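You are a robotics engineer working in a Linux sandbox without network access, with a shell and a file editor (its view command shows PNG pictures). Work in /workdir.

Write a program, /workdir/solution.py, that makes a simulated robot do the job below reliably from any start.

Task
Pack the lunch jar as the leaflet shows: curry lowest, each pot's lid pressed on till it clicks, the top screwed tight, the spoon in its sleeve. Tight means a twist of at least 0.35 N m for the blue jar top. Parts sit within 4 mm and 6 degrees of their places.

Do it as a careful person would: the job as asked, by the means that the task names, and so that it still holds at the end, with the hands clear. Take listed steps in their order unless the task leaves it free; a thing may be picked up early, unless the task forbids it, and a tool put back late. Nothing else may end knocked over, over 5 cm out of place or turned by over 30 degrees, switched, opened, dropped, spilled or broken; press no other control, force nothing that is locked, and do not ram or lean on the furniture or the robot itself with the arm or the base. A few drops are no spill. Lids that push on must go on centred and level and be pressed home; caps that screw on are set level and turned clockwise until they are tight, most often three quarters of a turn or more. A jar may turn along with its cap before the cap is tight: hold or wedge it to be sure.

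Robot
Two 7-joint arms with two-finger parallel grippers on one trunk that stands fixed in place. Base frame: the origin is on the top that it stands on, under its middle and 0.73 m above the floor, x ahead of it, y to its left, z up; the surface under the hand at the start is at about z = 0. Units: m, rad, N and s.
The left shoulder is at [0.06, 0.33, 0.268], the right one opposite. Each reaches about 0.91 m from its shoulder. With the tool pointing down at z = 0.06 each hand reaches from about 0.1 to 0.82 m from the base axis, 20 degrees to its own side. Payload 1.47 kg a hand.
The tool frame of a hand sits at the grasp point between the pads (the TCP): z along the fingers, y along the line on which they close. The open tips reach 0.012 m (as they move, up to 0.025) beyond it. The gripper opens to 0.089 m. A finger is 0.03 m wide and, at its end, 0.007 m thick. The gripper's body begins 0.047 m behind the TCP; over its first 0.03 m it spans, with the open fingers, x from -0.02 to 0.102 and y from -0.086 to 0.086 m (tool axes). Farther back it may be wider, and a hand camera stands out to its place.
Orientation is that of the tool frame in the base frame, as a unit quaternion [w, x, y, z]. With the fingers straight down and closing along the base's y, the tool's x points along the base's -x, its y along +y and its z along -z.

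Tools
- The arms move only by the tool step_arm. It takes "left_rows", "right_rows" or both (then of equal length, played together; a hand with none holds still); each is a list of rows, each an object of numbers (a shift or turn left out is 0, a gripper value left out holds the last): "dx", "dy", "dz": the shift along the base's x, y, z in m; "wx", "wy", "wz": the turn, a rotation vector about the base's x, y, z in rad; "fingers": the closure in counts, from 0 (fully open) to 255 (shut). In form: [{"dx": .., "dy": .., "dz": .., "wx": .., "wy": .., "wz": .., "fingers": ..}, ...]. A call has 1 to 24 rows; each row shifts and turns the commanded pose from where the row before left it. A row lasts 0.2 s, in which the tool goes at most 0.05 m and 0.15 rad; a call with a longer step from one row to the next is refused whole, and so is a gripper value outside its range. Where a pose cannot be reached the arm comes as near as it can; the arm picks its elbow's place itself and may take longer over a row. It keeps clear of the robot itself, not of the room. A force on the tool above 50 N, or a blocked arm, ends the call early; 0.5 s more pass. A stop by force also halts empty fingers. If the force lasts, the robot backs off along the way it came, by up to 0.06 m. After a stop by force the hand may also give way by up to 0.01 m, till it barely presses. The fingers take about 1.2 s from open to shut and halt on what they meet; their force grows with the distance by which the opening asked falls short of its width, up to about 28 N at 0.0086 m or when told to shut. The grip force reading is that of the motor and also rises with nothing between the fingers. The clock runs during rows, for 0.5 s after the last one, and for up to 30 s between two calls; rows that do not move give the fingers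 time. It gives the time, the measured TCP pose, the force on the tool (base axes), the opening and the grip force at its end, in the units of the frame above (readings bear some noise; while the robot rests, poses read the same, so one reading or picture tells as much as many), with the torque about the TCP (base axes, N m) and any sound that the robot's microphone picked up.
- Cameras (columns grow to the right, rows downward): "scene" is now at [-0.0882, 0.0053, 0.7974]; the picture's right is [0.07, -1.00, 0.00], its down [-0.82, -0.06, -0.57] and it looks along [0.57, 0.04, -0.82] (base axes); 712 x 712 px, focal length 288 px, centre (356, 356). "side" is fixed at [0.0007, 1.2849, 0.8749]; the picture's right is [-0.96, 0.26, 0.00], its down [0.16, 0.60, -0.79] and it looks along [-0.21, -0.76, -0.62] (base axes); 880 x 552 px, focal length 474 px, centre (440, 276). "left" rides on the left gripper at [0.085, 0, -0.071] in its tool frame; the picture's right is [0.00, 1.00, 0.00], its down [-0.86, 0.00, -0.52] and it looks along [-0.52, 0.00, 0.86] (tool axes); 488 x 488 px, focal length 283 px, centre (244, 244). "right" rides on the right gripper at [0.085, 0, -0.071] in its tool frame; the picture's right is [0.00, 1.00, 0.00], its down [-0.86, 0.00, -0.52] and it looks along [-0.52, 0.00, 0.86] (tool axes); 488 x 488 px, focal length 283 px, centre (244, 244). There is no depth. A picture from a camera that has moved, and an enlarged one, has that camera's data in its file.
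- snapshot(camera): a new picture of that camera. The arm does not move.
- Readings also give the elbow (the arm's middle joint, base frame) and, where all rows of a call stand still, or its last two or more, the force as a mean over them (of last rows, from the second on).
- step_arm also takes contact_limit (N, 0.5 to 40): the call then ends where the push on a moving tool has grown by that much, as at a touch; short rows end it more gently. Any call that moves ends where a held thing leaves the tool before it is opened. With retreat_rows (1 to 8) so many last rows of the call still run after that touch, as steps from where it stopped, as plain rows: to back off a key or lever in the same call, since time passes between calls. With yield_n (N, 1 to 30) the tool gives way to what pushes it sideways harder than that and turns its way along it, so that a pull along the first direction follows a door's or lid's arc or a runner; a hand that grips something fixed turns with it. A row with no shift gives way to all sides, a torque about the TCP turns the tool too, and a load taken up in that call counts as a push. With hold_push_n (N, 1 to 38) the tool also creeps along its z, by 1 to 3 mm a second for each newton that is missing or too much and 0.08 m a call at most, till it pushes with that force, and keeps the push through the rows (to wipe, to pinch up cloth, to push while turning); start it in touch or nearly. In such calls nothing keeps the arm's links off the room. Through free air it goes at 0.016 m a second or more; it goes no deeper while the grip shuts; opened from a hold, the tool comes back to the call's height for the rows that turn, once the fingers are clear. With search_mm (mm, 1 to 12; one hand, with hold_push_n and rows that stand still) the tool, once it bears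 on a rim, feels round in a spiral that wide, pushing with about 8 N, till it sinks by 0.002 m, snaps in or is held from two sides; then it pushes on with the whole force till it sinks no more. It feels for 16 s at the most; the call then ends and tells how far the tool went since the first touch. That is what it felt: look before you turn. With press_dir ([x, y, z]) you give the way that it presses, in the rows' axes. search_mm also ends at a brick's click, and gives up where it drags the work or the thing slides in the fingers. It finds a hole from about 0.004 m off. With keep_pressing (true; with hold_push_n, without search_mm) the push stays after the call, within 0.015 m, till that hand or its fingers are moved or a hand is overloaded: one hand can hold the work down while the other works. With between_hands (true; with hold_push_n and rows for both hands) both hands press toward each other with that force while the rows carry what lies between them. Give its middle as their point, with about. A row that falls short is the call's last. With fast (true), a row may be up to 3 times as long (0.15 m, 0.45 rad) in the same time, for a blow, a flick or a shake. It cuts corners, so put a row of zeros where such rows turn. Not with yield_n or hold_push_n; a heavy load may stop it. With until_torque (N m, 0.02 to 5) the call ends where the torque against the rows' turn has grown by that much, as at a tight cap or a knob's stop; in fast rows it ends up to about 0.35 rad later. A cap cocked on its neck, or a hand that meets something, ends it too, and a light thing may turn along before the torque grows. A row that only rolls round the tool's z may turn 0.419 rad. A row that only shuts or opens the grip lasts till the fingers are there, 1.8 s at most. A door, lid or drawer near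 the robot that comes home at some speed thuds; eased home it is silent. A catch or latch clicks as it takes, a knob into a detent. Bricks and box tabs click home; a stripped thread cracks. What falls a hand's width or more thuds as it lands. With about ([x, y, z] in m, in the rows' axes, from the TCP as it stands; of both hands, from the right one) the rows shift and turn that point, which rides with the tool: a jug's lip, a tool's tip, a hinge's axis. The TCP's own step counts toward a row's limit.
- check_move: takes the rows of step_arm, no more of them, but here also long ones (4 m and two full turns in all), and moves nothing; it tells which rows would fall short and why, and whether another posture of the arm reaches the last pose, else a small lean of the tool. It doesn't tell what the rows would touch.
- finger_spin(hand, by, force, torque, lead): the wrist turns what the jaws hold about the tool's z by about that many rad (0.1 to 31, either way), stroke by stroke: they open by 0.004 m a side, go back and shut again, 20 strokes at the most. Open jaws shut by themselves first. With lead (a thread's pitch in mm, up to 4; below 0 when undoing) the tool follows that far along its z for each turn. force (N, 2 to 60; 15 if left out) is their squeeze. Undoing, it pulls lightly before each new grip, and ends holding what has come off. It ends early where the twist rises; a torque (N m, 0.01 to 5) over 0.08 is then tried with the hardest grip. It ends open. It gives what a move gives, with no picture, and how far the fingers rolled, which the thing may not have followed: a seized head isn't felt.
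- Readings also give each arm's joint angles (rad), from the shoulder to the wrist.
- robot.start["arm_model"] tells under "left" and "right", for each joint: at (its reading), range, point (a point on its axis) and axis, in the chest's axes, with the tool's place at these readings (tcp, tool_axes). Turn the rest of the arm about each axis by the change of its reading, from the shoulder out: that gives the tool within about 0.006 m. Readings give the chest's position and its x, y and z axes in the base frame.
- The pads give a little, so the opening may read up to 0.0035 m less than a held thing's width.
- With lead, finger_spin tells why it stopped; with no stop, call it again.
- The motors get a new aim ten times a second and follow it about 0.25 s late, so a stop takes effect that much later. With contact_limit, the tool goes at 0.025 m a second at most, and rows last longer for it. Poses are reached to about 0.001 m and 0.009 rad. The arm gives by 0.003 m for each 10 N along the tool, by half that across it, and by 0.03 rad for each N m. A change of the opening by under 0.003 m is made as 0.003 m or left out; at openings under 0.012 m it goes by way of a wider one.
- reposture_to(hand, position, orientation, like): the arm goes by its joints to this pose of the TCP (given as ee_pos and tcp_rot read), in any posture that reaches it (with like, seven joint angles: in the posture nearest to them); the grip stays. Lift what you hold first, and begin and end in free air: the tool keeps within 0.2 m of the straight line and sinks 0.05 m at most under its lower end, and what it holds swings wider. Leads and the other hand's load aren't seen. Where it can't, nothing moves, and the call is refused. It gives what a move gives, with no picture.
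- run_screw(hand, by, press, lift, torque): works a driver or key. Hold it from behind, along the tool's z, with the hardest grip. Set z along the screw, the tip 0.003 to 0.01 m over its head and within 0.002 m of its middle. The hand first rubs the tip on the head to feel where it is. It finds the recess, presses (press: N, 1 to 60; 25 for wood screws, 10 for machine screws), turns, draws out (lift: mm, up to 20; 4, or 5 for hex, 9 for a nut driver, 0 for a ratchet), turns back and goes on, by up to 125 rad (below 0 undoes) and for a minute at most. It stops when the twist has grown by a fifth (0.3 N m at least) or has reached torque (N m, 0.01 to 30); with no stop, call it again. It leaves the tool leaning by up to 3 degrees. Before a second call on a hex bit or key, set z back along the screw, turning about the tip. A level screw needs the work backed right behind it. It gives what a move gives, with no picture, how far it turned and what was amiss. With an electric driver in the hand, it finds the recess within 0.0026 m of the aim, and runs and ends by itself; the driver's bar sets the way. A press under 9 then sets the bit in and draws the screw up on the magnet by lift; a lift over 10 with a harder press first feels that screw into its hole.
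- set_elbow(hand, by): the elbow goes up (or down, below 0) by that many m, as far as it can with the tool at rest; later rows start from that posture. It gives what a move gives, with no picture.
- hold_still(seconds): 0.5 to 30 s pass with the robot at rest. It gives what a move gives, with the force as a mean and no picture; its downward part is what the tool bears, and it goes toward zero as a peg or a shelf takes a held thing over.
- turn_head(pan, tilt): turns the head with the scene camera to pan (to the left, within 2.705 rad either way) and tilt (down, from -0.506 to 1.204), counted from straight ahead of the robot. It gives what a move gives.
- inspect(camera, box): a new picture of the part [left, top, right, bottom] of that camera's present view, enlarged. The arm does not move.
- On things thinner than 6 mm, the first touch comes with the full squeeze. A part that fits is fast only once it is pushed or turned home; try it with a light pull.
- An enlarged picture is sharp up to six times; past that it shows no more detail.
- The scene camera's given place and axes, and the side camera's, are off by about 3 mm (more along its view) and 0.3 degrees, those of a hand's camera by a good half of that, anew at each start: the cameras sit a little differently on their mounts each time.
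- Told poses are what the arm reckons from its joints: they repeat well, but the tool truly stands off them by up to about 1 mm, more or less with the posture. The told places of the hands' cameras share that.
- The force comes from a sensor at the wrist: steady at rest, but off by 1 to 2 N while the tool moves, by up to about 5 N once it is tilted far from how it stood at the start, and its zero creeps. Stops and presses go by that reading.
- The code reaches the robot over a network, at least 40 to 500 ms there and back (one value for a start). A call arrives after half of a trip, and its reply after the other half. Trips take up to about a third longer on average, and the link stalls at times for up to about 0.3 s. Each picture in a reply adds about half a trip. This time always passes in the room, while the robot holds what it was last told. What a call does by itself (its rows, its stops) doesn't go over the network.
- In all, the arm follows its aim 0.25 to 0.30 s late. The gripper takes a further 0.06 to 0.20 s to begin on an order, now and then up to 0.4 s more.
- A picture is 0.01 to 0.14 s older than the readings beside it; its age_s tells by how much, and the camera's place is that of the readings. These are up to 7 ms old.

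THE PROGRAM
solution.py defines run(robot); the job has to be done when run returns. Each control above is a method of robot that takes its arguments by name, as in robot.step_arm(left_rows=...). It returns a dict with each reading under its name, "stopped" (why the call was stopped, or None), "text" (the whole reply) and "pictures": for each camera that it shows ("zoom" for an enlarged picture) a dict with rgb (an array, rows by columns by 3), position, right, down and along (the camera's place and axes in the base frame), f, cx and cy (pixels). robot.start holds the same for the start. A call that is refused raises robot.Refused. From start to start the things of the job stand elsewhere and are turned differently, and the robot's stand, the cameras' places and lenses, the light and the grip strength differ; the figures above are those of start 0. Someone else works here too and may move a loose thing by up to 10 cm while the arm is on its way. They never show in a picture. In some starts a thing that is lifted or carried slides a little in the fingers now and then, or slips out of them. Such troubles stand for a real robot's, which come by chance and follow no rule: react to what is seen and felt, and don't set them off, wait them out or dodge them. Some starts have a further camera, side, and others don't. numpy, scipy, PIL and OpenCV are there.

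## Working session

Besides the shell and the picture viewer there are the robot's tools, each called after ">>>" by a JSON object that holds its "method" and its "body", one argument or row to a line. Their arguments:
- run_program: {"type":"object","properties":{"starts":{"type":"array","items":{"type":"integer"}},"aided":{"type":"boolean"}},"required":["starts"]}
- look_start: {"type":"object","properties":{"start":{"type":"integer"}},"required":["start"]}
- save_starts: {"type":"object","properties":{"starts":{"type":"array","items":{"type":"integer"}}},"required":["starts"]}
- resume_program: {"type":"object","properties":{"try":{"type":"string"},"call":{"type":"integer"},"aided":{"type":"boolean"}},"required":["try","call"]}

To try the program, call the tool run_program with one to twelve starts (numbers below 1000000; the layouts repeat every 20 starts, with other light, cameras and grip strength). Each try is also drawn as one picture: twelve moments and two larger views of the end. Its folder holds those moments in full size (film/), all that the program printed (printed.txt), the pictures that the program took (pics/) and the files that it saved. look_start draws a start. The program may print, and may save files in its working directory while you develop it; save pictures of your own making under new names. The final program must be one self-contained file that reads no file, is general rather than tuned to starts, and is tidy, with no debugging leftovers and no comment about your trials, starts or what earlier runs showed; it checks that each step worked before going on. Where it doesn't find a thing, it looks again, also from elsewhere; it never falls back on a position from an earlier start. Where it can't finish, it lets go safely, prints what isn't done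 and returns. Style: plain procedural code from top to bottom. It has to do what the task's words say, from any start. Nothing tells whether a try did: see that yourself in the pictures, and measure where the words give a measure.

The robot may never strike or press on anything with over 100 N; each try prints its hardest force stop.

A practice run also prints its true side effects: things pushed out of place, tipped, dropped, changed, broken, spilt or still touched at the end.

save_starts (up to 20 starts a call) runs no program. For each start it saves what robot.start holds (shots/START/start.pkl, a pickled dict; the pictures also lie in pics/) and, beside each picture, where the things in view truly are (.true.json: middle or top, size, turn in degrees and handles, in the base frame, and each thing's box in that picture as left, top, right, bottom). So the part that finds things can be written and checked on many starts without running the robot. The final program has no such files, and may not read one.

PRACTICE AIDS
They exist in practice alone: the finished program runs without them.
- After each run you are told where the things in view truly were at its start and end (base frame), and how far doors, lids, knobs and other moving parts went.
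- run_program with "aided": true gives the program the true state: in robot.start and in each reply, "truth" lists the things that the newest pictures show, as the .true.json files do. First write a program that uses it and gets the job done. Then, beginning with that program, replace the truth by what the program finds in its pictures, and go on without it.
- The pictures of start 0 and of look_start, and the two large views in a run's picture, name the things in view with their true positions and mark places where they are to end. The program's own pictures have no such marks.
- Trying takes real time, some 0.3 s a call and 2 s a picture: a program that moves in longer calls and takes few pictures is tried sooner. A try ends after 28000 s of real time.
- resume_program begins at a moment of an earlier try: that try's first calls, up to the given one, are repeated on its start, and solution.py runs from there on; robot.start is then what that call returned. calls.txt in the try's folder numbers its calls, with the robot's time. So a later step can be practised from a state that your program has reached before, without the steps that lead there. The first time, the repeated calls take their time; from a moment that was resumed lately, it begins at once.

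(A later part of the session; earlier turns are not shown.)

```bash
cd /workdir && cat src/d_see.py src/e_look.py
```

```text
# ---------------------------------------------------------------- shapes
# An edge is a row of four vectors: a point, the edge's direction, the side that it shows
# from (zero: any) and the colour on its left less that on its right.

def ring(radius, z, facing, colour, count=48):
    """Edges round a circle, the inside on their left; facing 1 shows from outside, -1 from across."""
    out = np.array([heading(a) for a in np.linspace(0, 2 * np.pi, count, endpoint=False)])
    return np.stack([out * radius + UP * z, np.cross(UP, out), out * facing, np.tile(colour, (count, 1))], 1)


def line(first, last, colour, facing=(0, 0, 0), count=12):
    first, last = np.array(first), np.array(last)
    return np.array([[point, last - first, facing, colour] for point in np.linspace(first, last, count)])


def both_sides(edges):
    """Edges together with their mirror image in y."""
    return np.concatenate([edges, edges * [[1, -1, 1], [-1, 1, -1], [1, -1, 1], [1, 1, 1]]])


def round_edges(name):
    """The edges of a thing that look the same however it is turned, from the middle of its foot."""
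    colour, _, kind = name.rpartition(" ")
    hue = HUE[colour or "blue"]
    if kind == "lid":
        rings = [(LID_R, LID_HEIGHT, -1, hue), (LID_R, LID_HEIGHT, 1, BRIGHT), (RECESS_R, LID_HEIGHT, 0, -BRIGHT)]
    elif kind == "pot":
        top = POT_HEIGHT[colour]
        rings = [(POT_R, top, -1, hue), (POT_R, top, 1, BRIGHT), (POT_INNER_R, top, 0, -BRIGHT), (POT_R, 0, 1, hue)]
    elif kind == "top":
        rings = [(TOP_R, TOP_SHOULDER, -1, hue), (TOP_R, 0, 1, hue), (KNOB_R, TOP_DISC, 1, BRIGHT),
                 (KNOB_R, KNOB_SHOULDER, 0, BRIGHT)]
    else:
        rings = [(NECK_R, JAR_HEIGHT, -1, (BRIGHT + hue) / 1.4), (MOUTH_R, JAR_HEIGHT, 0, -BRIGHT),
                 (NECK_R, JAR_SHOULDER, 1, BRIGHT), (JAR_R, 0, 1, hue)]
    return np.concatenate([ring(*each) for each in rings])


def bar_edges():
    return both_sides(line((0.033, BAR_WIDTH / 2, LID_HEIGHT), (-0.033, BAR_WIDTH / 2, LID_HEIGHT), BRIGHT, count=20))


def sleeve_edges():
    """The sleeve's mouth and outer wall, from the middle of the jar's foot, with x toward the sleeve."""
    near, far, half, top = SLOT_R + SLOT_DEPTH / 2, SLOT_R - SLOT_DEPTH / 2, SLOT_WIDTH / 2, SLEEVE_HEIGHT
    side, outward = SLEEVE_WIDTH / 2, (1, 0, 0.2)
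    return both_sides(np.concatenate([
        line((near, 0, top), (near, half, top), -BRIGHT, outward, 5),
        line((near, half, top), (far, half, top), -BRIGHT, outward, 5),
        line((far, half, top), (far, 0, top), -BRIGHT, outward, 5),
        line((SLEEVE_R, side, top), (SLOT_R - 0.004, side, top), ANY, outward, 5),
        line((SLEEVE_R, 0, top), (SLEEVE_R, side, top), ANY, outward, 5),
        line((SLEEVE_R, side, SLEEVE_FOOT), (SLEEVE_R, side, top), ANY, outward, 10),
        line((SLEEVE_R, 0, SLEEVE_FOOT), (SLEEVE_R, side, SLEEVE_FOOT), HUE["blue"], outward, 5)]))


def spoon_edges(lowest=0.0, colour=ANY):
    """The spoon from lowest up, from the middle of the handle's end, with x to the bowl's flat side."""
    front, half, middle = HANDLE_THICKNESS / 2, HANDLE_WIDTH / 2, SPOON_LENGTH - BOWL_LENGTH / 2
    bowl = [[(BOWL_RIM, BOWL_WIDTH / 2 * np.sin(a), middle - BOWL_LENGTH / 2 * np.cos(a)),
             (0, BOWL_WIDTH * np.cos(a), BOWL_LENGTH * np.sin(a)), ANY, colour] for a in np.linspace(0.55, 3.05, 24)]
    handle = line((front, half, lowest), (front, half, SPOON_LENGTH - BOWL_LENGTH), colour, count=16)
    return both_sides(np.concatenate([bowl, handle, line((front, 0, lowest), (front, half, lowest), colour, count=6)]))


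def standing_spoon_edges():
    """The spoon together with the front of its stand."""
    x, y, z = STAND_SIZE * [0.5, 0.5, 1]
    stand = [line((x, 0, z), (x, y, z), ANY, count=8), line((x, y, z), (-x, y, z), ANY, count=8),
             line((x, y, 0), (x, y, z), ANY, count=6), line((x, 0, 0), (x, y, 0), ANY, count=6)]
    return np.concatenate([spoon_edges(z, HUE["pale"]), both_sides(np.concatenate(stand))])


def board_edges():
    x, y = np.array(BOARD_SIZE) / 2
    corners = [(x, -y, BOARD_TOP), (x, y, BOARD_TOP), (-x, y, BOARD_TOP), (-x, -y, BOARD_TOP)]
    return np.concatenate([line(corners[k - 1], corners[k], HUE["wood"], count=30) for k in range(4)])


# ---------------------------------------------------------------- pictures

def project(view, points):
    offset = points - view["position"]
    depth = np.maximum(offset @ view["along"], 1e-3)
    return np.stack([view["cx"] + view["f"] * (offset @ view["right"]) / depth,
                     view["cy"] + view["f"] * (offset @ view["down"]) / depth], -1)


def sample(image, pixels):
    """An image's values at rows of pixel places; zero outside it."""
    return cv2.remap(image, (pixels - 0.5).astype(np.float32), None, cv2.INTER_LINEAR)


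def prepare(picture, blur=0.8):
    """A picture with its colour gradients, evened out in contrast, and a plane that marks what is in view."""
    view = {key: np.array(picture[key], float) for key in ("position", "right", "down", "along", "f", "cx", "cy")}
    view["rgb"] = np.asarray(picture["rgb"])[..., :3].astype(np.float32)
    level = np.log(cv2.GaussianBlur(view["rgb"], (0, 0), blur) + 25)
    du, dv = cv2.Sobel(level, cv2.CV_32F, 1, 0) / 8, cv2.Sobel(level, cv2.CV_32F, 0, 1) / 8
    energy = cv2.GaussianBlur((du * du + dv * dv).sum(2), (0, 0), 3 * blur) + (0.03 / blur) ** 2
    view["du"], view["dv"] = du / np.sqrt(energy)[..., None], dv / np.sqrt(energy)[..., None]
    view["seen"] = np.ones_like(energy)
    return view


def hide(view, points):
    """Mark what lies behind the hull of some points as out of view."""
    hull = cv2.convexHull(project(view, points).astype(np.int32))
    cv2.fillConvexPoly(view["seen"], hull, 0)
    cv2.polylines(view["seen"], [hull], True, 0, 7)


def edge_score(views, edges, positions, axes):
    """How well a shape's edges lie on those of the pictures, for each of many poses."""
    if len(positions) > BATCH:
        parts = [slice(first, first + BATCH) for first in range(0, len(positions), BATCH)]
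        return np.concatenate([edge_score(views, edges, positions[part], axes[part] if axes.ndim == 3 else axes)
                               for part in parts])
    points, tangents, facing = (edges[:, k] @ np.swapaxes(axes, -1, -2) for k in range(3))
    points = points + positions[:, None]
    found, counted = 0.0, 0.1 * len(edges)
    for view in views:
        pixels = project(view, points)
        way = project(view, points + 1e-4 * tangents) - pixels
        way /= np.linalg.norm(way, axis=-1, keepdims=True) + 1e-12
        du, dv = sample(view["du"], pixels), sample(view["dv"], pixels)
        across, along = du * way[..., 1:] - dv * way[..., :1], du * way[..., :1] + dv * way[..., 1:]
        strength = (0.5 * np.linalg.norm(across, axis=-1) + 0.5 * (across * edges[:, 3]).sum(-1)
                    - 0.5 * np.linalg.norm(along, axis=-1))
        weight = sample(view["seen"], pixels) * (((view["position"] - points) * facing).sum(-1) >= 0)
        found, counted = found + (weight * strength).sum(1), counted + weight.sum(1)
    return found / counted


def search(views, edges, pose, moves, count):
    """The best pose on a grid of up to count steps of each move (a shift and a turn, six numbers)."""
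    steps = np.stack(np.meshgrid(*[np.arange(-count, count + 1)] * len(moves)), -1).reshape(-1, len(moves))
    changes = steps @ np.array(moves)
    positions, axes = pose["position"] + changes[:, :3], turn(changes[:, 3:]) @ pose["axes"]
    scores = edge_score(views, edges, positions, axes) - 1e-6 * np.abs(steps).sum(1)
    best = int(np.argmax(scores))
    return {"position": positions[best], "axes": axes[best], "score": float(scores[best])}


def refine(views, edges, pose, moves):
    """Climb to the nearest best pose in ever smaller steps."""
    for scale in (1, 0.5, 0.25, 0.1):
        for _ in range(12):
            before, pose = pose, search(views, edges, pose, scale * np.array(moves), 1)
            if np.array_equal(before["position"], pose["position"]) and np.allclose(before["axes"], pose["axes"]):
                break
    return pose


def best_of(poses):
    return max(poses, key=lambda pose: pose["score"])


def colour_mask(view, colour):
    hue, saturation, value = np.moveaxis(cv2.cvtColor(view["rgb"] / 255, cv2.COLOR_RGB2HSV), -1, 0)
    middle, spread, least = COLOUR_RANGE[colour]
    inside = (np.abs((hue - middle + 180) % 360 - 180) < spread) & (saturation > least) & (value > 0.08)
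    return inside.astype(np.float32) * view["seen"]


def level_grid(low, high, z, spacing):
    x, y = np.meshgrid(np.arange(low[0], high[0], spacing), np.arange(low[1], high[1], spacing))
    return np.stack([x, y, np.full_like(x, z)], -1)


def find_board(view):
    """The board's place on the table: from its long edges first, then from its ends."""
    pose = {"position": at_height(np.mean(TABLE, 0), 0.0), "axes": np.eye(3)}
    pose = search([view], board_edges(), pose, [0.003 * X, 0.005 * YAW], 45)
    pose = search([view], board_edges(), pose, [0.002 * Y], 120)
    return refine([view], board_edges(), pose, [0.002 * X, 0.002 * Y, 0.01 * YAW])


def find_round(view, name, area, z, taken=()):
    """The best place in an area for a round thing with its foot at z, away from the taken places."""
    colour, _, kind = name.rpartition(" ")
    radius, height = {"lid": (0.041, LID_HEIGHT), "pot": (POT_R - 0.002, POT_HEIGHT.get(colour)),
                      "top": (0.043, TOP_DISC), "jar": (JAR_R, JAR_HEIGHT / 2)}[kind]
    places = level_grid(*area, z, 0.003)
    mask = cv2.blur(colour_mask(view, colour or "blue"), (3, 3))
    match = sum(sample(mask, project(view, places + point)) for point in ring(radius, height, 0, ANY, 16)[:, 0]) / 16
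    for place in taken:
        match[np.linalg.norm(places[..., :2] - place[:2], axis=-1) < 0.06] = 0
    likely = np.argsort(-match.ravel())[:np.clip((match > 0.2).sum(), 2500, 25000)]
    places, match = places.reshape(-1, 3)[likely], match.ravel()[likely]
    scores = edge_score([view], round_edges(name), places, np.eye(3)) * np.minimum(1, match / 0.2)
    found = []
    for _ in range(3):
        pose = {"position": places[np.argmax(scores)], "axes": np.eye(3)}
        scores[np.linalg.norm(places - pose["position"], axis=1) < 0.03] = -1
        found.append(fit_round([view], name, pose, 0.003, lean=kind == "lid"))
    return best_of(found)


def fit_round(views, name, guess, reach, lean=False, depth=False):
    """Fit a round thing within reach of a guess; with lean its tilt is free, with depth its distance."""
    edges, starts, moves = round_edges(name), [guess], [0.001 * X, 0.001 * Y]
    if depth:
        sight = guess["position"] - views[0]["position"]
        moves.append(0.002 * np.append(sight / np.linalg.norm(sight), ANY))
    if lean:
        moves += [0.04 * ROLL, 0.04 * PITCH]
        starts += [{**guess, "axes": turn(0.25 * heading(a))} for a in YAWS[::2]]
    starts = [search(views, edges, start, [0.0015 * X, 0.0015 * Y], round(reach / 0.0015)) for start in starts]
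    pose = best_of(refine(views, edges, start, moves) for start in starts)
    if name.endswith("lid"):
        spin = np.append(ANY, pose["axes"][:, 2])
        pose = search(views, bar_edges(), pose, [0.03 * spin], 53)
        bar = refine(views, bar_edges(), pose, [0.015 * spin])
        pose = refine(views, np.concatenate([edges, bar_edges()]), bar, moves[:2] + [0.01 * spin])
        pose["score"] = min(pose["score"], 1.35 * bar["score"])
    return pose


def fit_lying_spoon(views, spot, reach):
    """The best pose for the spoon lying within reach of a spot: its bowl is looked for first, then its handle."""
    edges, middle = spoon_edges(0.0, HUE["pale"]), UP * (SPOON_LENGTH - BOWL_LENGTH / 2)
    edges[:, 0] -= middle
    bowl, poses = edges[edges[:, 0, 2] > -BOWL_LENGTH / 2], []
    for z in (0.004, BOARD_TOP + 0.004):
        places = level_grid(spot - reach, spot + reach, z, 0.003).reshape(-1, 3)
        scores = np.max([edge_score(views, bowl, places, lying(yaw)) for yaw in YAWS[:6]], 0)
        poses += [search(views, edges, {"position": place, "axes": lying(0.0)}, [0.03 * YAW], 105)
                  for place in places[np.argsort(-scores)[:100]]]
    pose = best_of(poses)
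    pitch = np.append(ANY, pose["axes"][:, 1])
    pose = refine(views, edges, pose, [0.001 * X, 0.001 * Y, 0.002 * Z, 0.01 * YAW, 0.02 * pitch])
    return {**pose, "position": pose["position"] - pose["axes"] @ middle}


# ---------------------------------------------------------------- looking

def enlarged(robot, camera, view, points):
    """A new picture of the part of a camera's view that holds some points."""
    pixels = project(view, points)
    size = view["rgb"].shape[1::-1]
    box = [*np.clip(pixels.min(0) - 8, 0, size), *np.clip(pixels.max(0) + 8, 0, size)]
    return call(robot, "inspect", camera=camera, box=[int(edge) for edge in box])["pictures"]["zoom"]


def hand_view(hand, picture, blur=0.8):
    """A hand camera's picture, with the camera where it truly sits and the fingers marked."""
    position, axes = tool_pose(hand)
    view = prepare(picture, blur)
    view["position"] = view["position"] - axes @ arms[hand]["lens error"]
    half = opening_of(hand) / 2
    for side in (1, -1):
        for part in (FINGER[:4], FINGER[2:]):
            hide(view, position + np.array([(x * width, side * (half + y), z) for width, y, z in part
                                            for x in (1, -1)]) @ axes.T)
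    return view


def look(robot, hand):
    return hand_view(hand, call(robot, "snapshot", camera=hand)["pictures"][hand])


def hide_load(view):
    if held:
        position, axes = tool_pose(held["hand"])
        hide(view, position + load_points() @ axes.T)
    return view


def uppermost(name):
    """What shows of a pot or the jar from above: its lid or top, the pot that sticks out, or itself."""
    covers = ("top", "red lid") if name == "jar" else (name.replace("pot", "lid"),)
    return next((cover for cover in covers if base_of(cover) == name), name)


def note_place(name, pose):
    """Note where a thing was seen; the stack that it is part of goes along."""
    known = world.setdefault(name, dict(pose))
    shift_stack(name, at_height(pose["position"] - known["position"], 0.0))
    known["position"] = pose["position"]
    if name.endswith("lid"):
        known["axes"] = pose["axes"] if tilt_of(pose["axes"]) > 0.06 else turn(UP * yaw_of(pose["axes"]))


def measure(view, name, reach=0.018, least=0.4):
    """Measure a round thing that should be within reach of where it was last seen."""
    known = world[name]
    guess = known if name.endswith("lid") else {**known, "axes": np.eye(3)}
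    pose = fit_round([view], name, guess, reach, lean=name.endswith("lid"), depth=name.endswith(("lid", "top")))
    dbg("measure", name, fmt(pose), "moved", ((pose["position"] - known["position"]) * 1000).round(1), truth_of(name, pose))  #D
    if pose["score"] < least:
        lost.add(name)
        raise RuntimeError(f"the {name} is not where it was")
    note_place(name, pose)
    return dict(known)


def measure_load(view):
    """Measure how a held lid or top sits in the fingers.  Gives the view with what that hides marked."""
    position, axes = tool_pose(held["hand"])
    edges = round_edges(held["name"])
    if held["name"].endswith("lid"):
        edges = np.concatenate([edges, bar_edges()])
    x, y, z = (np.append(axis, ANY) for axis in axes.T)
    pitch, roll = np.append(ANY, axes[:, 1]), np.append(ANY, axes[:, 0])
    fits = []
    for tipped in 0.07 * np.arange(-3, 4):
        pose = {"position": position + axes @ held["position"], "axes": turn(tipped * axes[:, 1]) @ axes @ held["axes"]}
        pose = search([view], edges, pose, [0.0012 * x, 0.001 * z], 7)
        fits.append(refine([view], edges, pose, [0.001 * x, 0.001 * y, 0.001 * z, 0.02 * pitch, 0.01 * roll]))
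    pose = best_of(fits)
    dbg("load", held["name"], "%.2f" % pose["score"], ((pose["position"] - position) @ axes * 1000).round(1), "tilt", np.degrees((axes.T @ pose["axes"])[:2, 2]).round(1), "w", opening_of(held["hand"]), truth_of(held["name"], pose))  #D
    if pose["score"] < 0.4:
        raise RuntimeError(f"the {held['name']} does not sit right in the fingers")
    held.update(position=(pose["position"] - position) @ axes, axes=axes.T @ pose["axes"])
    return hide_load(view)


def look_over_table(robot):
    """The head camera's view of the table, enlarged."""
    call(robot, "turn_head", pan=0.0, tilt=1.1)
    whole = prepare(call(robot, "snapshot", camera="scene")["pictures"]["scene"])
    corners = np.array([(x, y, 0.0) for x, _ in TABLE for _, y in TABLE])
    view = hide_load(prepare(enlarged(robot, "scene", whole, corners), 1.0))
    view["position"] = view["position"] - head_error
    return view


def look_from_lookout(robot, side, yaw):
    """A hand camera's view from high over one end of the board, or over its middle."""
    hand = held.get("hand") or ("left" if side > 0 else "right")
    place = world["board"]["position"] + [0.0, 0.2 * side, 0.33] - 0.035 * heading(yaw)
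    options = [(hand, place + [x, 0.0, 0.0], pointing_down(yaw), 50 * x) for x in (0.0, 0.03, 0.06)]
    travel(robot, choose(options, opening_of(hand), None, None), place[2])
    return hide_load(look(robot, hand))


def find_things(view, names, wanted):
    """Note where the wanted ones among some things are, if the picture shows them."""
    area = TABLE[0], (world["board"]["back"], TABLE[1][1])
    taken = [world[name]["position"] for name in names if name not in wanted]
    for name in wanted:
        pose = find_round(view, name, area, world[name]["position"][2] if name in resting_on else BOARD_TOP, taken)
        dbg("found", name, fmt(pose), truth_of(name, pose))  #D
        if pose["score"] > 0.45:
            note_place(name, pose)
            taken.append(pose["position"])
            lost.discard(name)


def plan_look(place, purpose=None, hands=HANDS, yaws=ANY_YAW):
    """A plan for a hand to hover at a place with its camera on one of some sides, each with its cost."""
    options = [(hand, place, pointing_down(yaw), cost) for hand in hands for yaw, cost in yaws]
    return choose(options, VIEW_OPENING, None, purpose)


def look_round(robot, goal, rolls):
    """Views from a planned pose with the wrist rolled to several angles, each with the tool's axes."""
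    hand, views = goal["hand"], []
    set_fingers(robot, hand, VIEW_OPENING)
    for roll in rolls:
        travel(robot, rolled(goal, roll), goal["position"][2])
        views.append({**look(robot, hand), "tool": tool_pose(hand)[1]})
    return views


def find_fallen(robot, name):
    """Measure how a fallen thing lies: it may be on another, and a pot may be in the jar."""
    spot, base = world[name]["position"], base_of(name)
    views = look_round(robot, plan_look(at_height(spot, 0.27), f"to look for the {name}"), (-1.3, 1.3))
    poses = [find_round(views[0], name, (spot - 0.07, spot + 0.07), z) for z in np.arange(0, 0.17, 0.012)]
    pose = best_of(fit_round(views, name, pose, 0.003, lean=True, depth=True) for pose in poses)
    dbg("fallen", name, fmt(pose), truth_of(name, pose))  #D
    if pose["score"] > 0.45:
        shift_stack(name, pose["position"] - spot)
        note_place(name, pose)
        lost.discard(name)
        home = world["jar"]["position"] + UP * place_for(base)[1]
        if base.endswith("pot") and np.linalg.norm(world[base]["position"] - home) < 0.012:
            note_seated(base)
            fallen.discard(name)


def survey(robot):
    """Find the board and each thing or stack on it: with the head camera, then with those of the hands."""
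    view = look_over_table(robot)
    if "board" not in world:
        board = find_board(view)
        if board["score"] < 0.3:
            raise RuntimeError("the board is not to be seen")
        world["board"] = {**board, "back": board["position"][0] + BOARD_SIZE[0] / 2 + 0.03}
        world["stand"] = {"position": board["position"] + board["axes"] @ STAND_ON_BOARD,
                          "axes": board["axes"] @ turn(-UP * np.pi / 2)}
        world["spoon"] = dict(world["stand"])
    showing = [uppermost(name) for name in ROUND_THINGS if name not in resting_on and not is_held(name)]
    names = [name for name in ROUND_THINGS if name in showing]
    find_things(view, names, names)
    for name in fallen.intersection(names):
        find_fallen(robot, name)
    for side, yaw in LOOKOUTS:
        if lost.intersection(names):
            find_things(look_from_lookout(robot, side, yaw), names, [name for name in names if name in lost])
    if lost.intersection(names):
        raise RuntimeError("not to be seen: " + ", ".join(lost.intersection(names)))


def over_jar():
    return world["jar"]["position"] + UP * (JAR_HEIGHT + 0.1)


def look_at_jar(robot, yaw):
    """A view of the jar from above, from about the side given by yaw."""
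    goal = plan_look(over_jar(), yaws=[(yaw + off, 10 * abs(off)) for off in (0.0, -0.3, 0.3)])
    travel(robot, goal, goal["position"][2])
    set_fingers(robot, goal["hand"], VIEW_OPENING)
    return look(robot, goal["hand"])


def calibrate(robot, hand):
    """Find how a hand's camera sits on its mount: the jar must be at one place in views from all sides.

    That place also tells how far off the head camera saw everything.
    """
    views = look_round(robot, plan_look(over_jar(), hands=[hand]), (-2.1, 0.0, 2.1))
    guesses = [{**world["jar"], "position": world["jar"]["position"] + UP * z} for z in 0.004 * np.arange(-3, 4)]
    poses = [best_of(fit_round([view], "jar", guess, 0.024, depth=True) for guess in guesses) for view in views]
    terms = np.vstack([np.hstack([np.eye(3)[:, :2], view["tool"]]) for view in views])
    places = np.concatenate([pose["position"] - UP * BOARD_TOP for pose in poses])
    solved = np.linalg.lstsq(terms, places, rcond=None)[0]
    dbg("calibrate", hand, (solved * 1000).round(1), "res %.2f" % (1000 * np.abs(terms @ solved - places).max()))  #D
    if min(pose["score"] for pose in poses) < 0.5 or np.abs(terms @ solved - places).max() > 0.0015:
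        lost.add("jar")
        raise RuntimeError("the jar is not where it was")
    if not any(arm["calibrated"] for arm in arms.values()):
        head_error[:2] = world["jar"]["position"][:2] - solved[:2]
        for thing in world.values():
            thing["position"] = thing["position"] - head_error
    arms[hand].update({"lens error": solved[2:], "calibrated": True})
    note_place("jar", {"position": at_height(solved, BOARD_TOP)})
    views = [{**view, "position": view["position"] - view["tool"] @ solved[2:]} for view in views]
    world["jar"]["axes"] = search(views, sleeve_edges(), world["jar"], [0.015 * YAW], 210)["axes"]
    dbg("sleeve", fmt(search(views, sleeve_edges(), world["jar"], [0.015 * YAW], 0)), truth_of("jar", world["jar"]))  #D


def find_sleeve(robot):
    """Measure which way the jar's sleeve points: from where it last showed, then from other sides."""
    jar, fits = world["jar"], []
    for turned in (0.0, 1.05, -1.05, 2.1, -2.1, 3.15):
        view = look_at_jar(robot, yaw_of(jar["axes"]) + turned)
        measure(view, "top")
        pose = search([view], sleeve_edges(), jar, [0.015 * YAW], 210)
        outward = np.append(pose["axes"][:, 0], ANY)
        fits.append(refine([view], sleeve_edges(), pose, [0.0005 * outward, 0.005 * YAW]))
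        dbg("sleeve", fmt(fits[-1]), truth_of("jar", fits[-1]))  #D
        if fits[-1]["score"] > 0.45:
            break
    if best_of(fits)["score"] < 0.3:
        lost.add("top")
        raise RuntimeError("the jar's sleeve is not to be seen")
    jar["axes"] = best_of(fits)["axes"]


def in_sleeve(height):
    """A point on the sleeve's axis, at a height over the jar's foot."""
    return world["jar"]["position"] + world["jar"]["axes"] @ [SLOT_R, 0, height]


def spoon_is_sheathed(robot):
    view = look_at_jar(robot, yaw_of(world["jar"]["axes"]))
    measure(view, "top")
    edges = spoon_edges(SLEEVE_HEIGHT - SLEEVE_FLOOR, BRIGHT)
    pose = {"position": in_sleeve(SLEEVE_FLOOR), "axes": world["jar"]["axes"]}
    pose = search([view], edges, pose, [0.001 * X, 0.001 * Y], 6)
    pose = refine([view], edges, pose, [0.001 * X, 0.001 * Y, 0.01 * ROLL, 0.01 * PITCH])
    dbg("sheathed", fmt(pose), truth_of("spoon", pose))  #D
    return pose["score"] > 0.5


def measure_lying_spoon(robot, spot):
    """Measure how the spoon lies near a spot; its bowl's rim is lower than its handle when the dome is up."""
    views = look_round(robot, plan_look(at_height(spot, 0.22), "to look for the spoon"), (-1.3, 1.3))
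    for view in views:
        hide(view, world["top"]["position"] + np.vstack([outline("top"), outline("top") - UP * TOP_SEAT]))
    spoon = fit_lying_spoon(views, spot, 0.08)
    dbg("lying", fmt(spoon), "slope %.1f" % np.degrees(spoon["axes"][2, 2]), truth_of("spoon", spoon))  #D
    if spoon["score"] < 0.65:
        raise RuntimeError("the spoon is not to be seen")
    along = spoon["axes"][:, 2]
    world["spoon"] = {"position": spoon["position"] + UP * (0.04 * along[2] - 0.002),
                      "axes": lying(np.arctan2(along[1], along[0])) @ turn(UP * np.pi * (along[2] < 0))}


def find_lying_spoon(robot):
    """Look for the fallen spoon: with the head camera, then with those of the hands."""
    seen = fit_lying_spoon([look_over_table(robot)], world["spoon"]["position"], 0.25)
    for side, yaw in LOOKOUTS:
        if seen["score"] < 0.7:
            view = look_from_lookout(robot, side, yaw)
            seen = best_of([seen, fit_lying_spoon([view], view["position"], 0.25)])
    measure_lying_spoon(robot, seen["position"] + seen["axes"][:, 2] * SPOON_LENGTH / 2)
```

```bash
cd /workdir && cat src/f_act.py
```

```text
# ---------------------------------------------------------------- handling

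def weight_on(robot, hand):
    """The downward pull on a hand at rest, from the sensor's own zero."""
    return -call(robot, "hold_still", seconds=0.5)[hand + "_mean force"][2]


def lift_by(robot, hand, height):
    rise_to(robot, hand, tool_pose(hand)[0][2] + height)


def facing(down, toward):
    """Tool axes with the fingers along one direction and the camera's side nearest to another."""
    x = toward - down * (toward @ down)
    x /= np.linalg.norm(x)
    return np.column_stack([x, np.cross(down, x), down])


def lid_grip(lid, axes, depth):
    """Where the TCP goes for the fingertips to be a depth into a lid's recess."""
    lean = np.abs(lid["axes"][:, 2] @ axes)
    tips = lid["position"] + lid["axes"][:, 2] * (LID_HEIGHT - depth + 0.015 * lean[0] + 0.017 * lean[1])
    return tips - axes[:, 2] * TIP_REACH


def lid_options(name, depth, leans):
    """Tool poses astride a lid's bar: square to the lid or, at a cost, leaning clear of what stands near it."""
    lid = world[name]
    normal, bar = lid["axes"][:, 2], lid["axes"][:, 0]
    leaning = [turn(heading(yaw_of(lid["axes"]) + k * np.pi / 4) * lean) @ normal for lean in leans for k in range(8)]
    options = []
    for upright in [normal] + leaning:
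        for sense in (1, -1):
            axes = facing(-upright, sense * bar)
            lean = np.abs(normal @ axes)
            options += [(hand, lid_grip(lid, axes, depth), axes, 25 * lean[0] + 40 * lean[1]) for hand in HANDS]
    return options


def hover_over_lid(robot, name, depth, leans, purpose):
    """Hold open fingers over a lid's bar and measure the lid.  Gives the hand."""
    for _ in range(3):
        goal = choose(lid_options(name, depth, leans), LID_OPENING, name, purpose)
        hand, before = goal["hand"], world[name]["axes"]
        travel(robot, goal, goal["position"][2] + 0.09)
        set_fingers(robot, hand, LID_OPENING)
        axes = measure(look(robot, hand), name)["axes"]
        if abs(axes[:, 0] @ before[:, 0]) > 0.97 and axes[:, 2] @ before[:, 2] > 0.99:
            return hand
    raise RuntimeError(f"the {name} keeps changing")


def straddle_bar(robot, hand, name, depth):
    """Bring hovering fingers down on both sides of a lid's bar, with one more look on the way."""
    axes = tool_pose(hand)[1]
    for height in (0.035, 0.0):
        bar = world[name]["axes"][:, 0]
        axes = facing(axes[:, 2], bar * np.sign(bar @ axes[:, 0]))
        position = lid_grip(world[name], axes, depth)
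        if height:
            go_to(robot, hand, position - axes[:, 2] * height, axes, touch=6)
            measure(look(robot, hand), name, 0.004)
    move_to(robot, hand, position, axes, touch=3, pace=0.003)
    if np.linalg.norm(tool_pose(hand)[0] - position) > 0.004:
        raise RuntimeError(f"the fingers met something at the {name}")


def grip(robot, hand, name, width):
    """Shut the fingers on a thing and note how it sits in them."""
    set_fingers(robot, hand, 0.0)
    if abs(opening_of(hand) - width) > 0.004:
        set_fingers(robot, hand, min(FULL_OPENING, max(width, opening_of(hand)) + 0.01))
        raise RuntimeError(f"the fingers did not close on the {name}")
    position, axes = tool_pose(hand)
    fallen.discard(name)
    held.update(hand=hand, name=name, width=opening_of(hand), troubles=0, stacks=dict(resting_on),
                position=(world[name]["position"] - position) @ axes, axes=axes.T @ world[name]["axes"],
                taken={"hand": hand, "position": position, "axes": axes, "joints": readings[hand + "_joint angles"]})


def release(robot, opening):
    """Open the fingers and note where what they held now stands."""
    hand, name = held["hand"], held["name"]
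    position, axes = tool_pose(hand)
    shift_stack(name, position + axes @ held["position"] - world[name]["position"])
    world[name]["axes"] = axes @ held["axes"]
    held.clear()
    set_fingers(robot, hand, opening)


def put_back(robot):
    """Set the load down where it was taken from, and let go."""
    hand, goal = held["hand"], held["taken"]
    travel(robot, goal, goal["position"][2] + 0.05)
    move_to(robot, hand, goal["position"], goal["axes"], touch=2, pace=0.004)
    if held["name"] == "spoon" and tool_pose(hand)[0][2] > goal["position"][2] + 0.02:
        feel_way_in(robot, 2, 4)
    resting_on.update(held["stacks"])
    release(robot, held["width"] + 0.014)


def holding_pose(position, yaw):
    """The tool pose that puts the load level at a place."""
    axes = turn(UP * yaw) @ held["axes"].T
    return position - axes @ held["position"], axes


def plan_placing(target, position, yaws, purpose):
    """The plan that sets the load at a place, turned by one of the yaws (each with its cost), and that yaw."""
    options = [(held["hand"], *holding_pose(position, yaw), cost) for yaw, cost in yaws]
    goal = choose(options, held["width"] + 0.016, target, purpose)
    return goal, yaw_of(goal["axes"] @ held["axes"])


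def bring_over(robot, target, seat, entry, yaws):
    """Hold a round load level just over a round target.

    Seat and entry are the heights of the load's foot over the target's foot when it is home and when it
    first comes level with the target's rim.  Gives the yaw that the load is held at.
    """
    hand, cover = held["hand"], uppermost(target)
    goal, yaw = plan_placing(target, world[target]["position"] + UP * seat, yaws, f"to place the {held['name']}")
    travel(robot, goal, goal["position"][2] + entry - seat + 0.045, back=0.05)
    measure(measure_load(look(robot, hand)), cover)
    position, axes = holding_pose(world[target]["position"] + UP * (entry + 0.012), yaw)
    go_to(robot, hand, at_height(position, tool_pose(hand)[0][2]), axes)
    for _ in range(4):
        go_to(robot, hand, position, axes, touch=6)
        view = measure_load(look(robot, hand))
        if cover != target:
            hide(view, world[cover]["position"] + outline(cover)[:16])
        measure(view, target, 0.0 if cover == target else 0.003, least=0.22)
        position, axes = holding_pose(world[target]["position"] + UP * (entry + 0.012), yaw)
        if apart(position, tool_pose(hand)[0]) < 0.002 and axes[:, 2] @ tool_pose(hand)[1][:, 2] > np.cos(0.03):
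            return yaw
    raise RuntimeError(f"the {held['name']} does not stay put in the fingers")


def over_seat(position, yaw):
    """How far the load's foot is over a place."""
    return tool_pose(held["hand"])[0][2] - holding_pose(position, yaw)[0][2]


def feel_way_in(robot, push, spiral):
    """Feel round on a rim with the load till it sinks in."""
    step(robot, held["hand"], [{}] * 4, hold_push_n=push, search_mm=spiral)
    dbg("felt", readings["text"].split("first touch")[-1].split("\n")[0][:40])  #D


def lower_load(robot, position, yaw, touch, pace):
    """Lower the load toward a place till it touches.  Gives how far its foot is still over that place."""
    move_to(robot, held["hand"], *holding_pose(position, yaw), touch, pace)
    return over_seat(position, yaw)


# ---------------------------------------------------------------- the steps of the job

def take_lid(robot, colour):
    """Lift a lid by its bar; the weight tells whether its pot comes with it."""
    lid, pot = colour + " lid", colour + " pot"
    depth, leans = (0.0075, (0.09, 0.18)) if lid in fastened else (0.009, (0.09, 0.18, 0.27, 0.36, 0.45))
    hand = hover_over_lid(robot, lid, depth, leans, f"to lift the {pot if lid in fastened else lid}")
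    empty = weight_on(robot, hand)
    straddle_bar(robot, hand, lid, depth)
    grip(robot, hand, lid, BAR_WIDTH)
    go_to(robot, hand, tool_pose(hand)[0] + UP * 0.03)
    weight = weight_on(robot, hand) - empty
    dbg("weight", round(weight, 2))  #D
    if lid in resting_on and weight > 1.0:
        fastened.add(lid)
    else:
        resting_on.pop(lid, None)
        fastened.discard(lid)
    measure_load(look(robot, hand))


def set_lid(robot, colour):
    """Take a lid by its bar and let it settle into its pot."""
    lid, pot = colour + " lid", colour + " pot"
    if not held:
        take_lid(robot, colour)
    if lid in fastened:
        return
    hand = held["hand"]
    yaw = bring_over(robot, pot, lid_seat(colour), POT_HEIGHT[colour], ANY_YAW)
    seat = world[pot]["position"] + UP * lid_seat(colour)
    sounds.clear()
    lower_load(robot, seat - UP * 0.003, yaw, 2, 0.0015)
    dbg("lid short", round(over_seat(seat, yaw), 4))  #D
    if 0.004 < over_seat(seat, yaw) < 0.013:
        feel_way_in(robot, 3, 3)
    if not -0.002 < over_seat(seat, yaw) < 0.004:
        raise RuntimeError(f"the {lid} did not go into its pot")
    move_by(robot, hand, UP * 0.0015)
    release(robot, LID_OPENING)
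    note_seated(lid)
    lift_by(robot, hand, 0.04)


def press_lid(robot, colour):
    """Press a level lid home with both fingertips till it clicks; if it does not, take it up again."""
    lid = colour + " lid"
    hand = hover_over_lid(robot, lid, RECESS_DEPTH, (), f"to press the {lid}")
    if tilt_of(world[lid]["axes"]) < 0.07 and world[lid]["position"][2] < BOARD_TOP + lid_seat(colour) + 0.005:
        straddle_bar(robot, hand, lid, RECESS_DEPTH)
        for force in (20, 28):
            step(robot, hand, [{}] * 8, hold_push_n=force, yield_n=1)
            if "snap" in " ".join(sounds):
                fastened.add(lid)
                break
        lift_by(robot, hand, 0.04)
    if lid not in fastened:
        take_lid(robot, colour)
    if lid not in fastened:
        raise RuntimeError(f"the {lid} did not click")


def stow_pot(robot, colour):
    """Carry a closed pot by its lid's bar and stand it in the jar, the bar in line with the sleeve."""
    lid, pot = colour + " lid", colour + " pot"
    if not held:
        take_lid(robot, colour)
    if lid not in fastened:
        raise RuntimeError(f"the {lid} came off its pot")
    hand, sleeve = held["hand"], yaw_of(world["jar"]["axes"])
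    seat = place_for(pot)[1] + lid_seat(colour)
    yaws = [(sleeve, 0), (sleeve + np.pi, 0)] + [(yaw, 12) for yaw in YAWS]
    yaw = bring_over(robot, "jar", seat, JAR_HEIGHT + lid_seat(colour), yaws)
    home = world["jar"]["position"] + UP * seat
    lowest = home + UP * max(-0.002, BOARD_TOP + JAR_HEIGHT - DEEPEST_IN_JAR - holding_pose(home, yaw)[0][2])
    if lower_load(robot, lowest + UP * 0.009, yaw, 4, 0.004) > 0.003:
        raise RuntimeError(f"the {pot} caught in the jar")
    if lower_load(robot, lowest, yaw, 2, 0.001) > 0.0075:
        raise RuntimeError(f"the {pot} stands too high in the jar")
    dbg("pot short", round(over_seat(lowest, yaw), 4), tool_pose(hand)[0])  #D
    release(robot, 0.019)
    note_seated(pot)
    rise_to(robot, hand, BOARD_TOP + JAR_HEIGHT + 0.07)


def reach_top(robot, purpose, roll=None):
    """Bring open fingers down round the top's knob, looking twice on the way.  Gives the hand."""
    reach = UP * (TOP_DISC + TIP_REACH)
    options = [(hand, world["top"]["position"] + reach, pointing_down(yaw), 0) for hand in HANDS for yaw in YAWS]
    goal = choose(options, KNOB_OPENING, "top", purpose)
    goal = goal if roll is None else rolled(goal, roll * SIDE[goal["hand"]])
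    hand = goal["hand"]
    travel(robot, goal, goal["position"][2] + 0.09)
    set_fingers(robot, hand, KNOB_OPENING)
    position = measure(look(robot, hand), "top")["position"] + reach
    go_to(robot, hand, position + UP * 0.035, goal["axes"], touch=6)
    position = measure(look(robot, hand), "top", 0.004)["position"] + reach
    move_to(robot, hand, position, goal["axes"], touch=4, pace=0.004)
    if np.linalg.norm(tool_pose(hand)[0] - position) > 0.004:
        raise RuntimeError("the fingers met something at the top")
    return hand


def set_top(robot):
    """Take the top by its knob and stand it level on the jar's neck."""
    if not held:
        hand = reach_top(robot, "to lift the top")
        grip(robot, hand, "top", 2 * KNOB_R)
        go_to(robot, hand, tool_pose(hand)[0] + UP * 0.03)
        measure_load(look(robot, hand))
    hand, stack = held["hand"], JAR_FLOOR + sum(POT_HEIGHT.values()) + 3 * FLANGE
    yaw = bring_over(robot, "jar", TOP_START, stack, ANY_YAW)
    home = world["jar"]["position"] + UP * TOP_START
    if lower_load(robot, home + UP * 0.008, yaw, 4, 0.004) > 0.003:
        raise RuntimeError("the top caught on the pots")
    lower_load(robot, home - UP * 0.003, yaw, 2.5, 0.001)
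    dbg("top short", round(over_seat(home, yaw), 4), tool_pose(hand)[0])  #D
    if over_seat(home, yaw) > 0.0028:
        feel_way_in(robot, 3, 3)
        dbg("top short", round(over_seat(home, yaw), 4), tool_pose(hand)[0])  #D
    if over_seat(home, yaw) > 0.0035:
        raise RuntimeError("the top caught on the jar's rim")
    release(robot, KNOB_OPENING)
    note_seated("top")
    lift_by(robot, hand, 0.04)


def clamp_knob(robot, hand):
    set_fingers(robot, hand, 0.0)
    if abs(opening_of(hand) - 2 * KNOB_R) > 0.004:
        set_fingers(robot, hand, KNOB_OPENING)
        raise RuntimeError("the fingers did not close on the top's knob")


def run_top_down(robot, hand):
    """Turn the top clockwise, stroke by stroke, till it meets its seat."""
    middle, axes = tool_pose(hand)
    for _ in range(6):
        clamp_knob(robot, hand)
        stopped = step(robot, hand, [{"wz": -0.15}] * 24, hold_push_n=6, until_torque=0.2)["stopped"]
        turned = (yaw_of(axes) - yaw_of(tool_pose(hand)[1]) + 0.3) % (2 * np.pi) - 0.3
        dbg("stroke", tool_pose(hand)[0], readings[hand + "_torque"], readings[hand + "_wrist_force"], round(np.degrees(turned)), np.round(readings[hand + "_joint angles"], 2))  #D
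        sunk = UP * THREAD_PITCH * turned / (2 * np.pi)
        if stopped and (world["top"]["position"] - sunk)[2] > BOARD_TOP + TOP_SEAT + 0.004:
            step(robot, hand, [{"wz": (turned + 0.5) / 24}] * 24, hold_push_n=3)
            set_fingers(robot, hand, KNOB_OPENING)
            raise RuntimeError("the top jammed on its thread and was turned back")
        world["top"]["position"], middle = world["top"]["position"] - sunk, middle - sunk
        set_fingers(robot, hand, KNOB_OPENING)
        step(robot, hand, [{"dz": 0.002}] + [{"wz": turned / 12}] * 12)
        go_to(robot, hand, middle, axes)
        if stopped:
            return
    raise RuntimeError("the top's thread does not take")


def screw_top(robot):
    """Run the top down, then tighten it in small steps against the wrist's torque reading.

    A growing push keeps the jar from turning along.
    """
    hand = reach_top(robot, "to turn the top", roll=1.8)
    run_top_down(robot, hand)
    idle = readings[hand + "_torque"][2]
    clamp_knob(robot, hand)
    for push in np.linspace(12, 30, 14):
        reply = step(robot, hand, [{"wz": -0.03}] * 2 + [{}] * 2, hold_push_n=float(push))
        twist = reply[hand + "_torque"][2] - idle
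        dbg("twist", tool_pose(hand)[0], round(twist, 2), readings[hand + "_wrist_force"])  #D
        if twist >= TIGHTENING:
            break
    set_fingers(robot, hand, KNOB_OPENING)
    lift_by(robot, hand, 0.04)
    if twist < TIGHTENING or measure(look(robot, hand), "top", 0.006)["position"][2] > BOARD_TOP + TOP_SEAT + 0.004:
        raise RuntimeError("the top did not get tight on its seat")
    fastened.add("top")


def hover_over_spoon(robot, spoon, hands, turns, height, purpose):
    """Hold a hand over the upright spoon's bowl, the camera turned from its hollow side by one of some angles."""
    grasp = spoon["position"] + spoon["axes"][:, 2] * SPOON_GRIP
    options = [(hand, grasp, spoon["axes"] @ pointing_down(turned), 0) for hand in hands for turned in turns]
    goal = choose(options, VIEW_OPENING, "spoon", purpose)
    travel(robot, goal, grasp[2] + height)
    return goal


def grip_bowl(robot, hand, height):
    """Take the upright spoon by the faces of its bowl, coming down from a height."""
    set_fingers(robot, hand, VIEW_OPENING)
    goal = hover_over_spoon(robot, world["spoon"], [hand], (np.pi / 2, -np.pi / 2), height, "to take the spoon")
    go_to(robot, hand, goal["position"], goal["axes"], touch=3)
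    grip(robot, hand, "spoon", BOWL_DEPTH)
    held["axes"], held["position"][1] = np.round(held["axes"]), 0.0


def draw_spoon(robot):
    """Draw the spoon from its stand.  False if it is not there."""
    hand = hover_over_spoon(robot, world["stand"], HANDS, (0.0, -0.3, 0.3), 0.05, "to see the stand")["hand"]
    set_fingers(robot, hand, VIEW_OPENING)
    view, stand = look(robot, hand), world["stand"]
    if "spoon" not in fallen:
        stand = search([view], standing_spoon_edges(), stand, [0.001 * X, 0.001 * Y], 15)
        stand = refine([view], standing_spoon_edges(), stand, [0.001 * X, 0.001 * Y])
    spoon = search([view], spoon_edges(STAND_SIZE[2], HUE["pale"]), stand, [0.008 * ROLL, 0.008 * PITCH], 9)
    dbg("spoon", fmt(spoon), truth_of("spoon", spoon))  #D
    if spoon["score"] < 0.2:
        return False
    world.update(stand=stand, spoon=spoon)
    grip_bowl(robot, hand, 0.05)
    go_to(robot, hand, tool_pose(hand)[0] + UP * (STAND_SIZE[2] + 0.01), touch=8)
    return True


def come_down(robot, goal):
    """Lower a hand from over the jar's height till it touches.  Gives how far it is over its planned pose."""
    hand = goal["hand"]
    travel(robot, goal, BOARD_TOP + TOP_SEAT + TOP_HEIGHT + 0.06)
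    if move_to(robot, hand, goal["position"] + UP * 0.012, goal["axes"], touch=4):
        move_to(robot, hand, goal["position"] - UP * 0.018, touch=2, pace=0.001)
    dbg("down", tool_pose(hand)[0] - goal["position"], readings[hand + "_wrist_force"])  #D
    move_by(robot, hand, UP * 0.001)
    return tool_pose(hand)[0][2] - goal["position"][2]


def pick_up_spoon(robot, hands, sides, leans):
    """Take the lying spoon by the edges of its handle; side 1 has the camera toward the bowl, -1 away from it."""
    tip, along, options = world["spoon"]["position"], world["spoon"]["axes"][:, 2], []
    for side in sides:
        for lean in leans:
            axes = facing(along * np.sin(lean) - UP * np.cos(lean), side * along)
            lowest = axes @ [-0.015 * side * np.sign(lean), 0.0, TIP_REACH]
            options += [(hand, tip + along * station - lowest, axes, 12 * abs(lean) + 30 * abs(station - 0.04))
                        for hand in hands for station in (0.015, 0.04, 0.06)]
    goal = choose(options, LID_OPENING, "spoon", "to pick up the spoon")
    set_fingers(robot, goal["hand"], LID_OPENING)
    if come_down(robot, goal) > 0.012:
        raise RuntimeError("the fingers met something at the spoon")
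    grip(robot, goal["hand"], "spoon", HANDLE_WIDTH)
    held["position"][1] = 0.0


def lay_spoon_down(robot):
    """Lay the spoon flat on the bare board, if it can be with its bowl toward the robot, and measure it."""
    hand, spot, options = held["hand"], world["board"]["position"] + FREE_SPOT, []
    for yaw in YAWS:
        spoon = turn(UP * yaw) @ world["spoon"]["axes"]
        axes, tip = spoon @ held["axes"].T, spot - spoon[:, 2] * SPOON_LENGTH / 2
        options.append((hand, tip - axes @ held["position"], axes, 4 * (1 - spoon[:, 2] @ heading(3.6))))
    if come_down(robot, choose(options, LID_OPENING, None, "to lay the spoon down")) > 0.04:
        raise RuntimeError("the spoon met something over the board")
    release(robot, LID_OPENING)
    fallen.add("spoon")
    lift_by(robot, hand, 0.04)
    measure_lying_spoon(robot, spot)


def hand_over_spoon(robot):
    """Hold the spoon upright by its handle in the left hand, and take it over by its bowl with the right."""
    inward = heading(-1.1)
    yaws = [(yaw, 8 * (1 - holding_pose(HANDOVER, yaw)[1][:, 2] @ inward)) for yaw in YAWS]
    goal, _ = plan_placing(None, HANDOVER, yaws, "to hold the spoon upright")
    travel(robot, goal, goal["position"][2])
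    position, axes = tool_pose("left")
    world["spoon"] = {"position": position + axes @ held["position"], "axes": axes @ held["axes"]}
    grip_bowl(robot, "right", 0.09)
    set_fingers(robot, "left", LID_OPENING)
    go_to(robot, "right", tool_pose("right")[0] + 0.07 * inward)
    yaws = [(yaw_of(world["stand"]["axes"]) + turned, turned) for turned in (0.0, np.pi)]
    held["taken"] = plan_placing("stand", world["stand"]["position"], yaws, None)[0]


def find_slot(robot, yaw):
    """Bring the spoon's tip down into the sleeve's mouth, feeling for it where it meets the rim."""
    hand = held["hand"]
    for aside in (0.0, 0.0, 0.005, -0.005):
        measure(look(robot, hand), "top")
        mouth = in_sleeve(SLEEVE_HEIGHT) + world["jar"]["axes"][:, 1] * aside
        go_to(robot, hand, *holding_pose(mouth + UP * 0.015, yaw), touch=3)
        if move_by(robot, hand, -UP * 0.023, touch=1.5, pace=0.0012):
            return
        touched = over_seat(mouth, yaw)
        dbg("touched", round(touched, 4))  #D
        feel_way_in(robot, 2, 4)
        if over_seat(mouth, yaw) < touched - 0.005:
            return
        lift_by(robot, hand, 0.025)
    raise RuntimeError("the spoon does not go into the sleeve")


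def sheathe_spoon(robot):
    """Put the spoon's handle in the sleeve, the dome of its bowl toward the jar."""
    if not held:
        if "spoon" in fallen and spoon_is_sheathed(robot):
            resting_on["spoon"] = "jar"
            return
        find_sleeve(robot)
        if not draw_spoon(robot):
            find_lying_spoon(robot)
            pick_up_spoon(robot, HANDS, (-1, 1), (0.0, 0.22, -0.22, 0.4, -0.4, 0.55, -0.55))
    if held["width"] > BOWL_DEPTH + 0.004:
        lay_spoon_down(robot)
        pick_up_spoon(robot, ["left"], [-1], [0.0])
        hand_over_spoon(robot)
    hand, yaws = held["hand"], [(yaw_of(world["jar"]["axes"]), 0)]
    lowest = TOP_SEAT + TOP_DISC + 0.004 + TIP_REACH - SPOON_GRIP   # the fingertips stay over the top
    goal, yaw = plan_placing("jar", in_sleeve(lowest), yaws, "to place the spoon")
    travel(robot, goal, goal["position"][2] + SLEEVE_HEIGHT - lowest + 0.035)
    find_slot(robot, yaw)
    move_by(robot, hand, -UP * over_seat(in_sleeve(lowest), yaw), touch=3, pace=0.003)
    release(robot, 0.015)
    dbg("sheathed0", truth_of("spoon", (look(robot, hand), world["spoon"])[1]))  #D
    set_fingers(robot, hand, 0.0)   # a pinch at the end of its bowl sets the spoon square in the slot
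    dbg("pinch", opening_of(hand), readings[hand + "_wrist_force"], tool_pose(hand)[0])  #D
    set_fingers(robot, hand, 0.015)
    lift_by(robot, hand, 0.04)
    if not spoon_is_sheathed(robot):
        fallen.add("spoon")
        raise RuntimeError("the spoon is not in its sleeve")
    resting_on["spoon"] = "jar"
```

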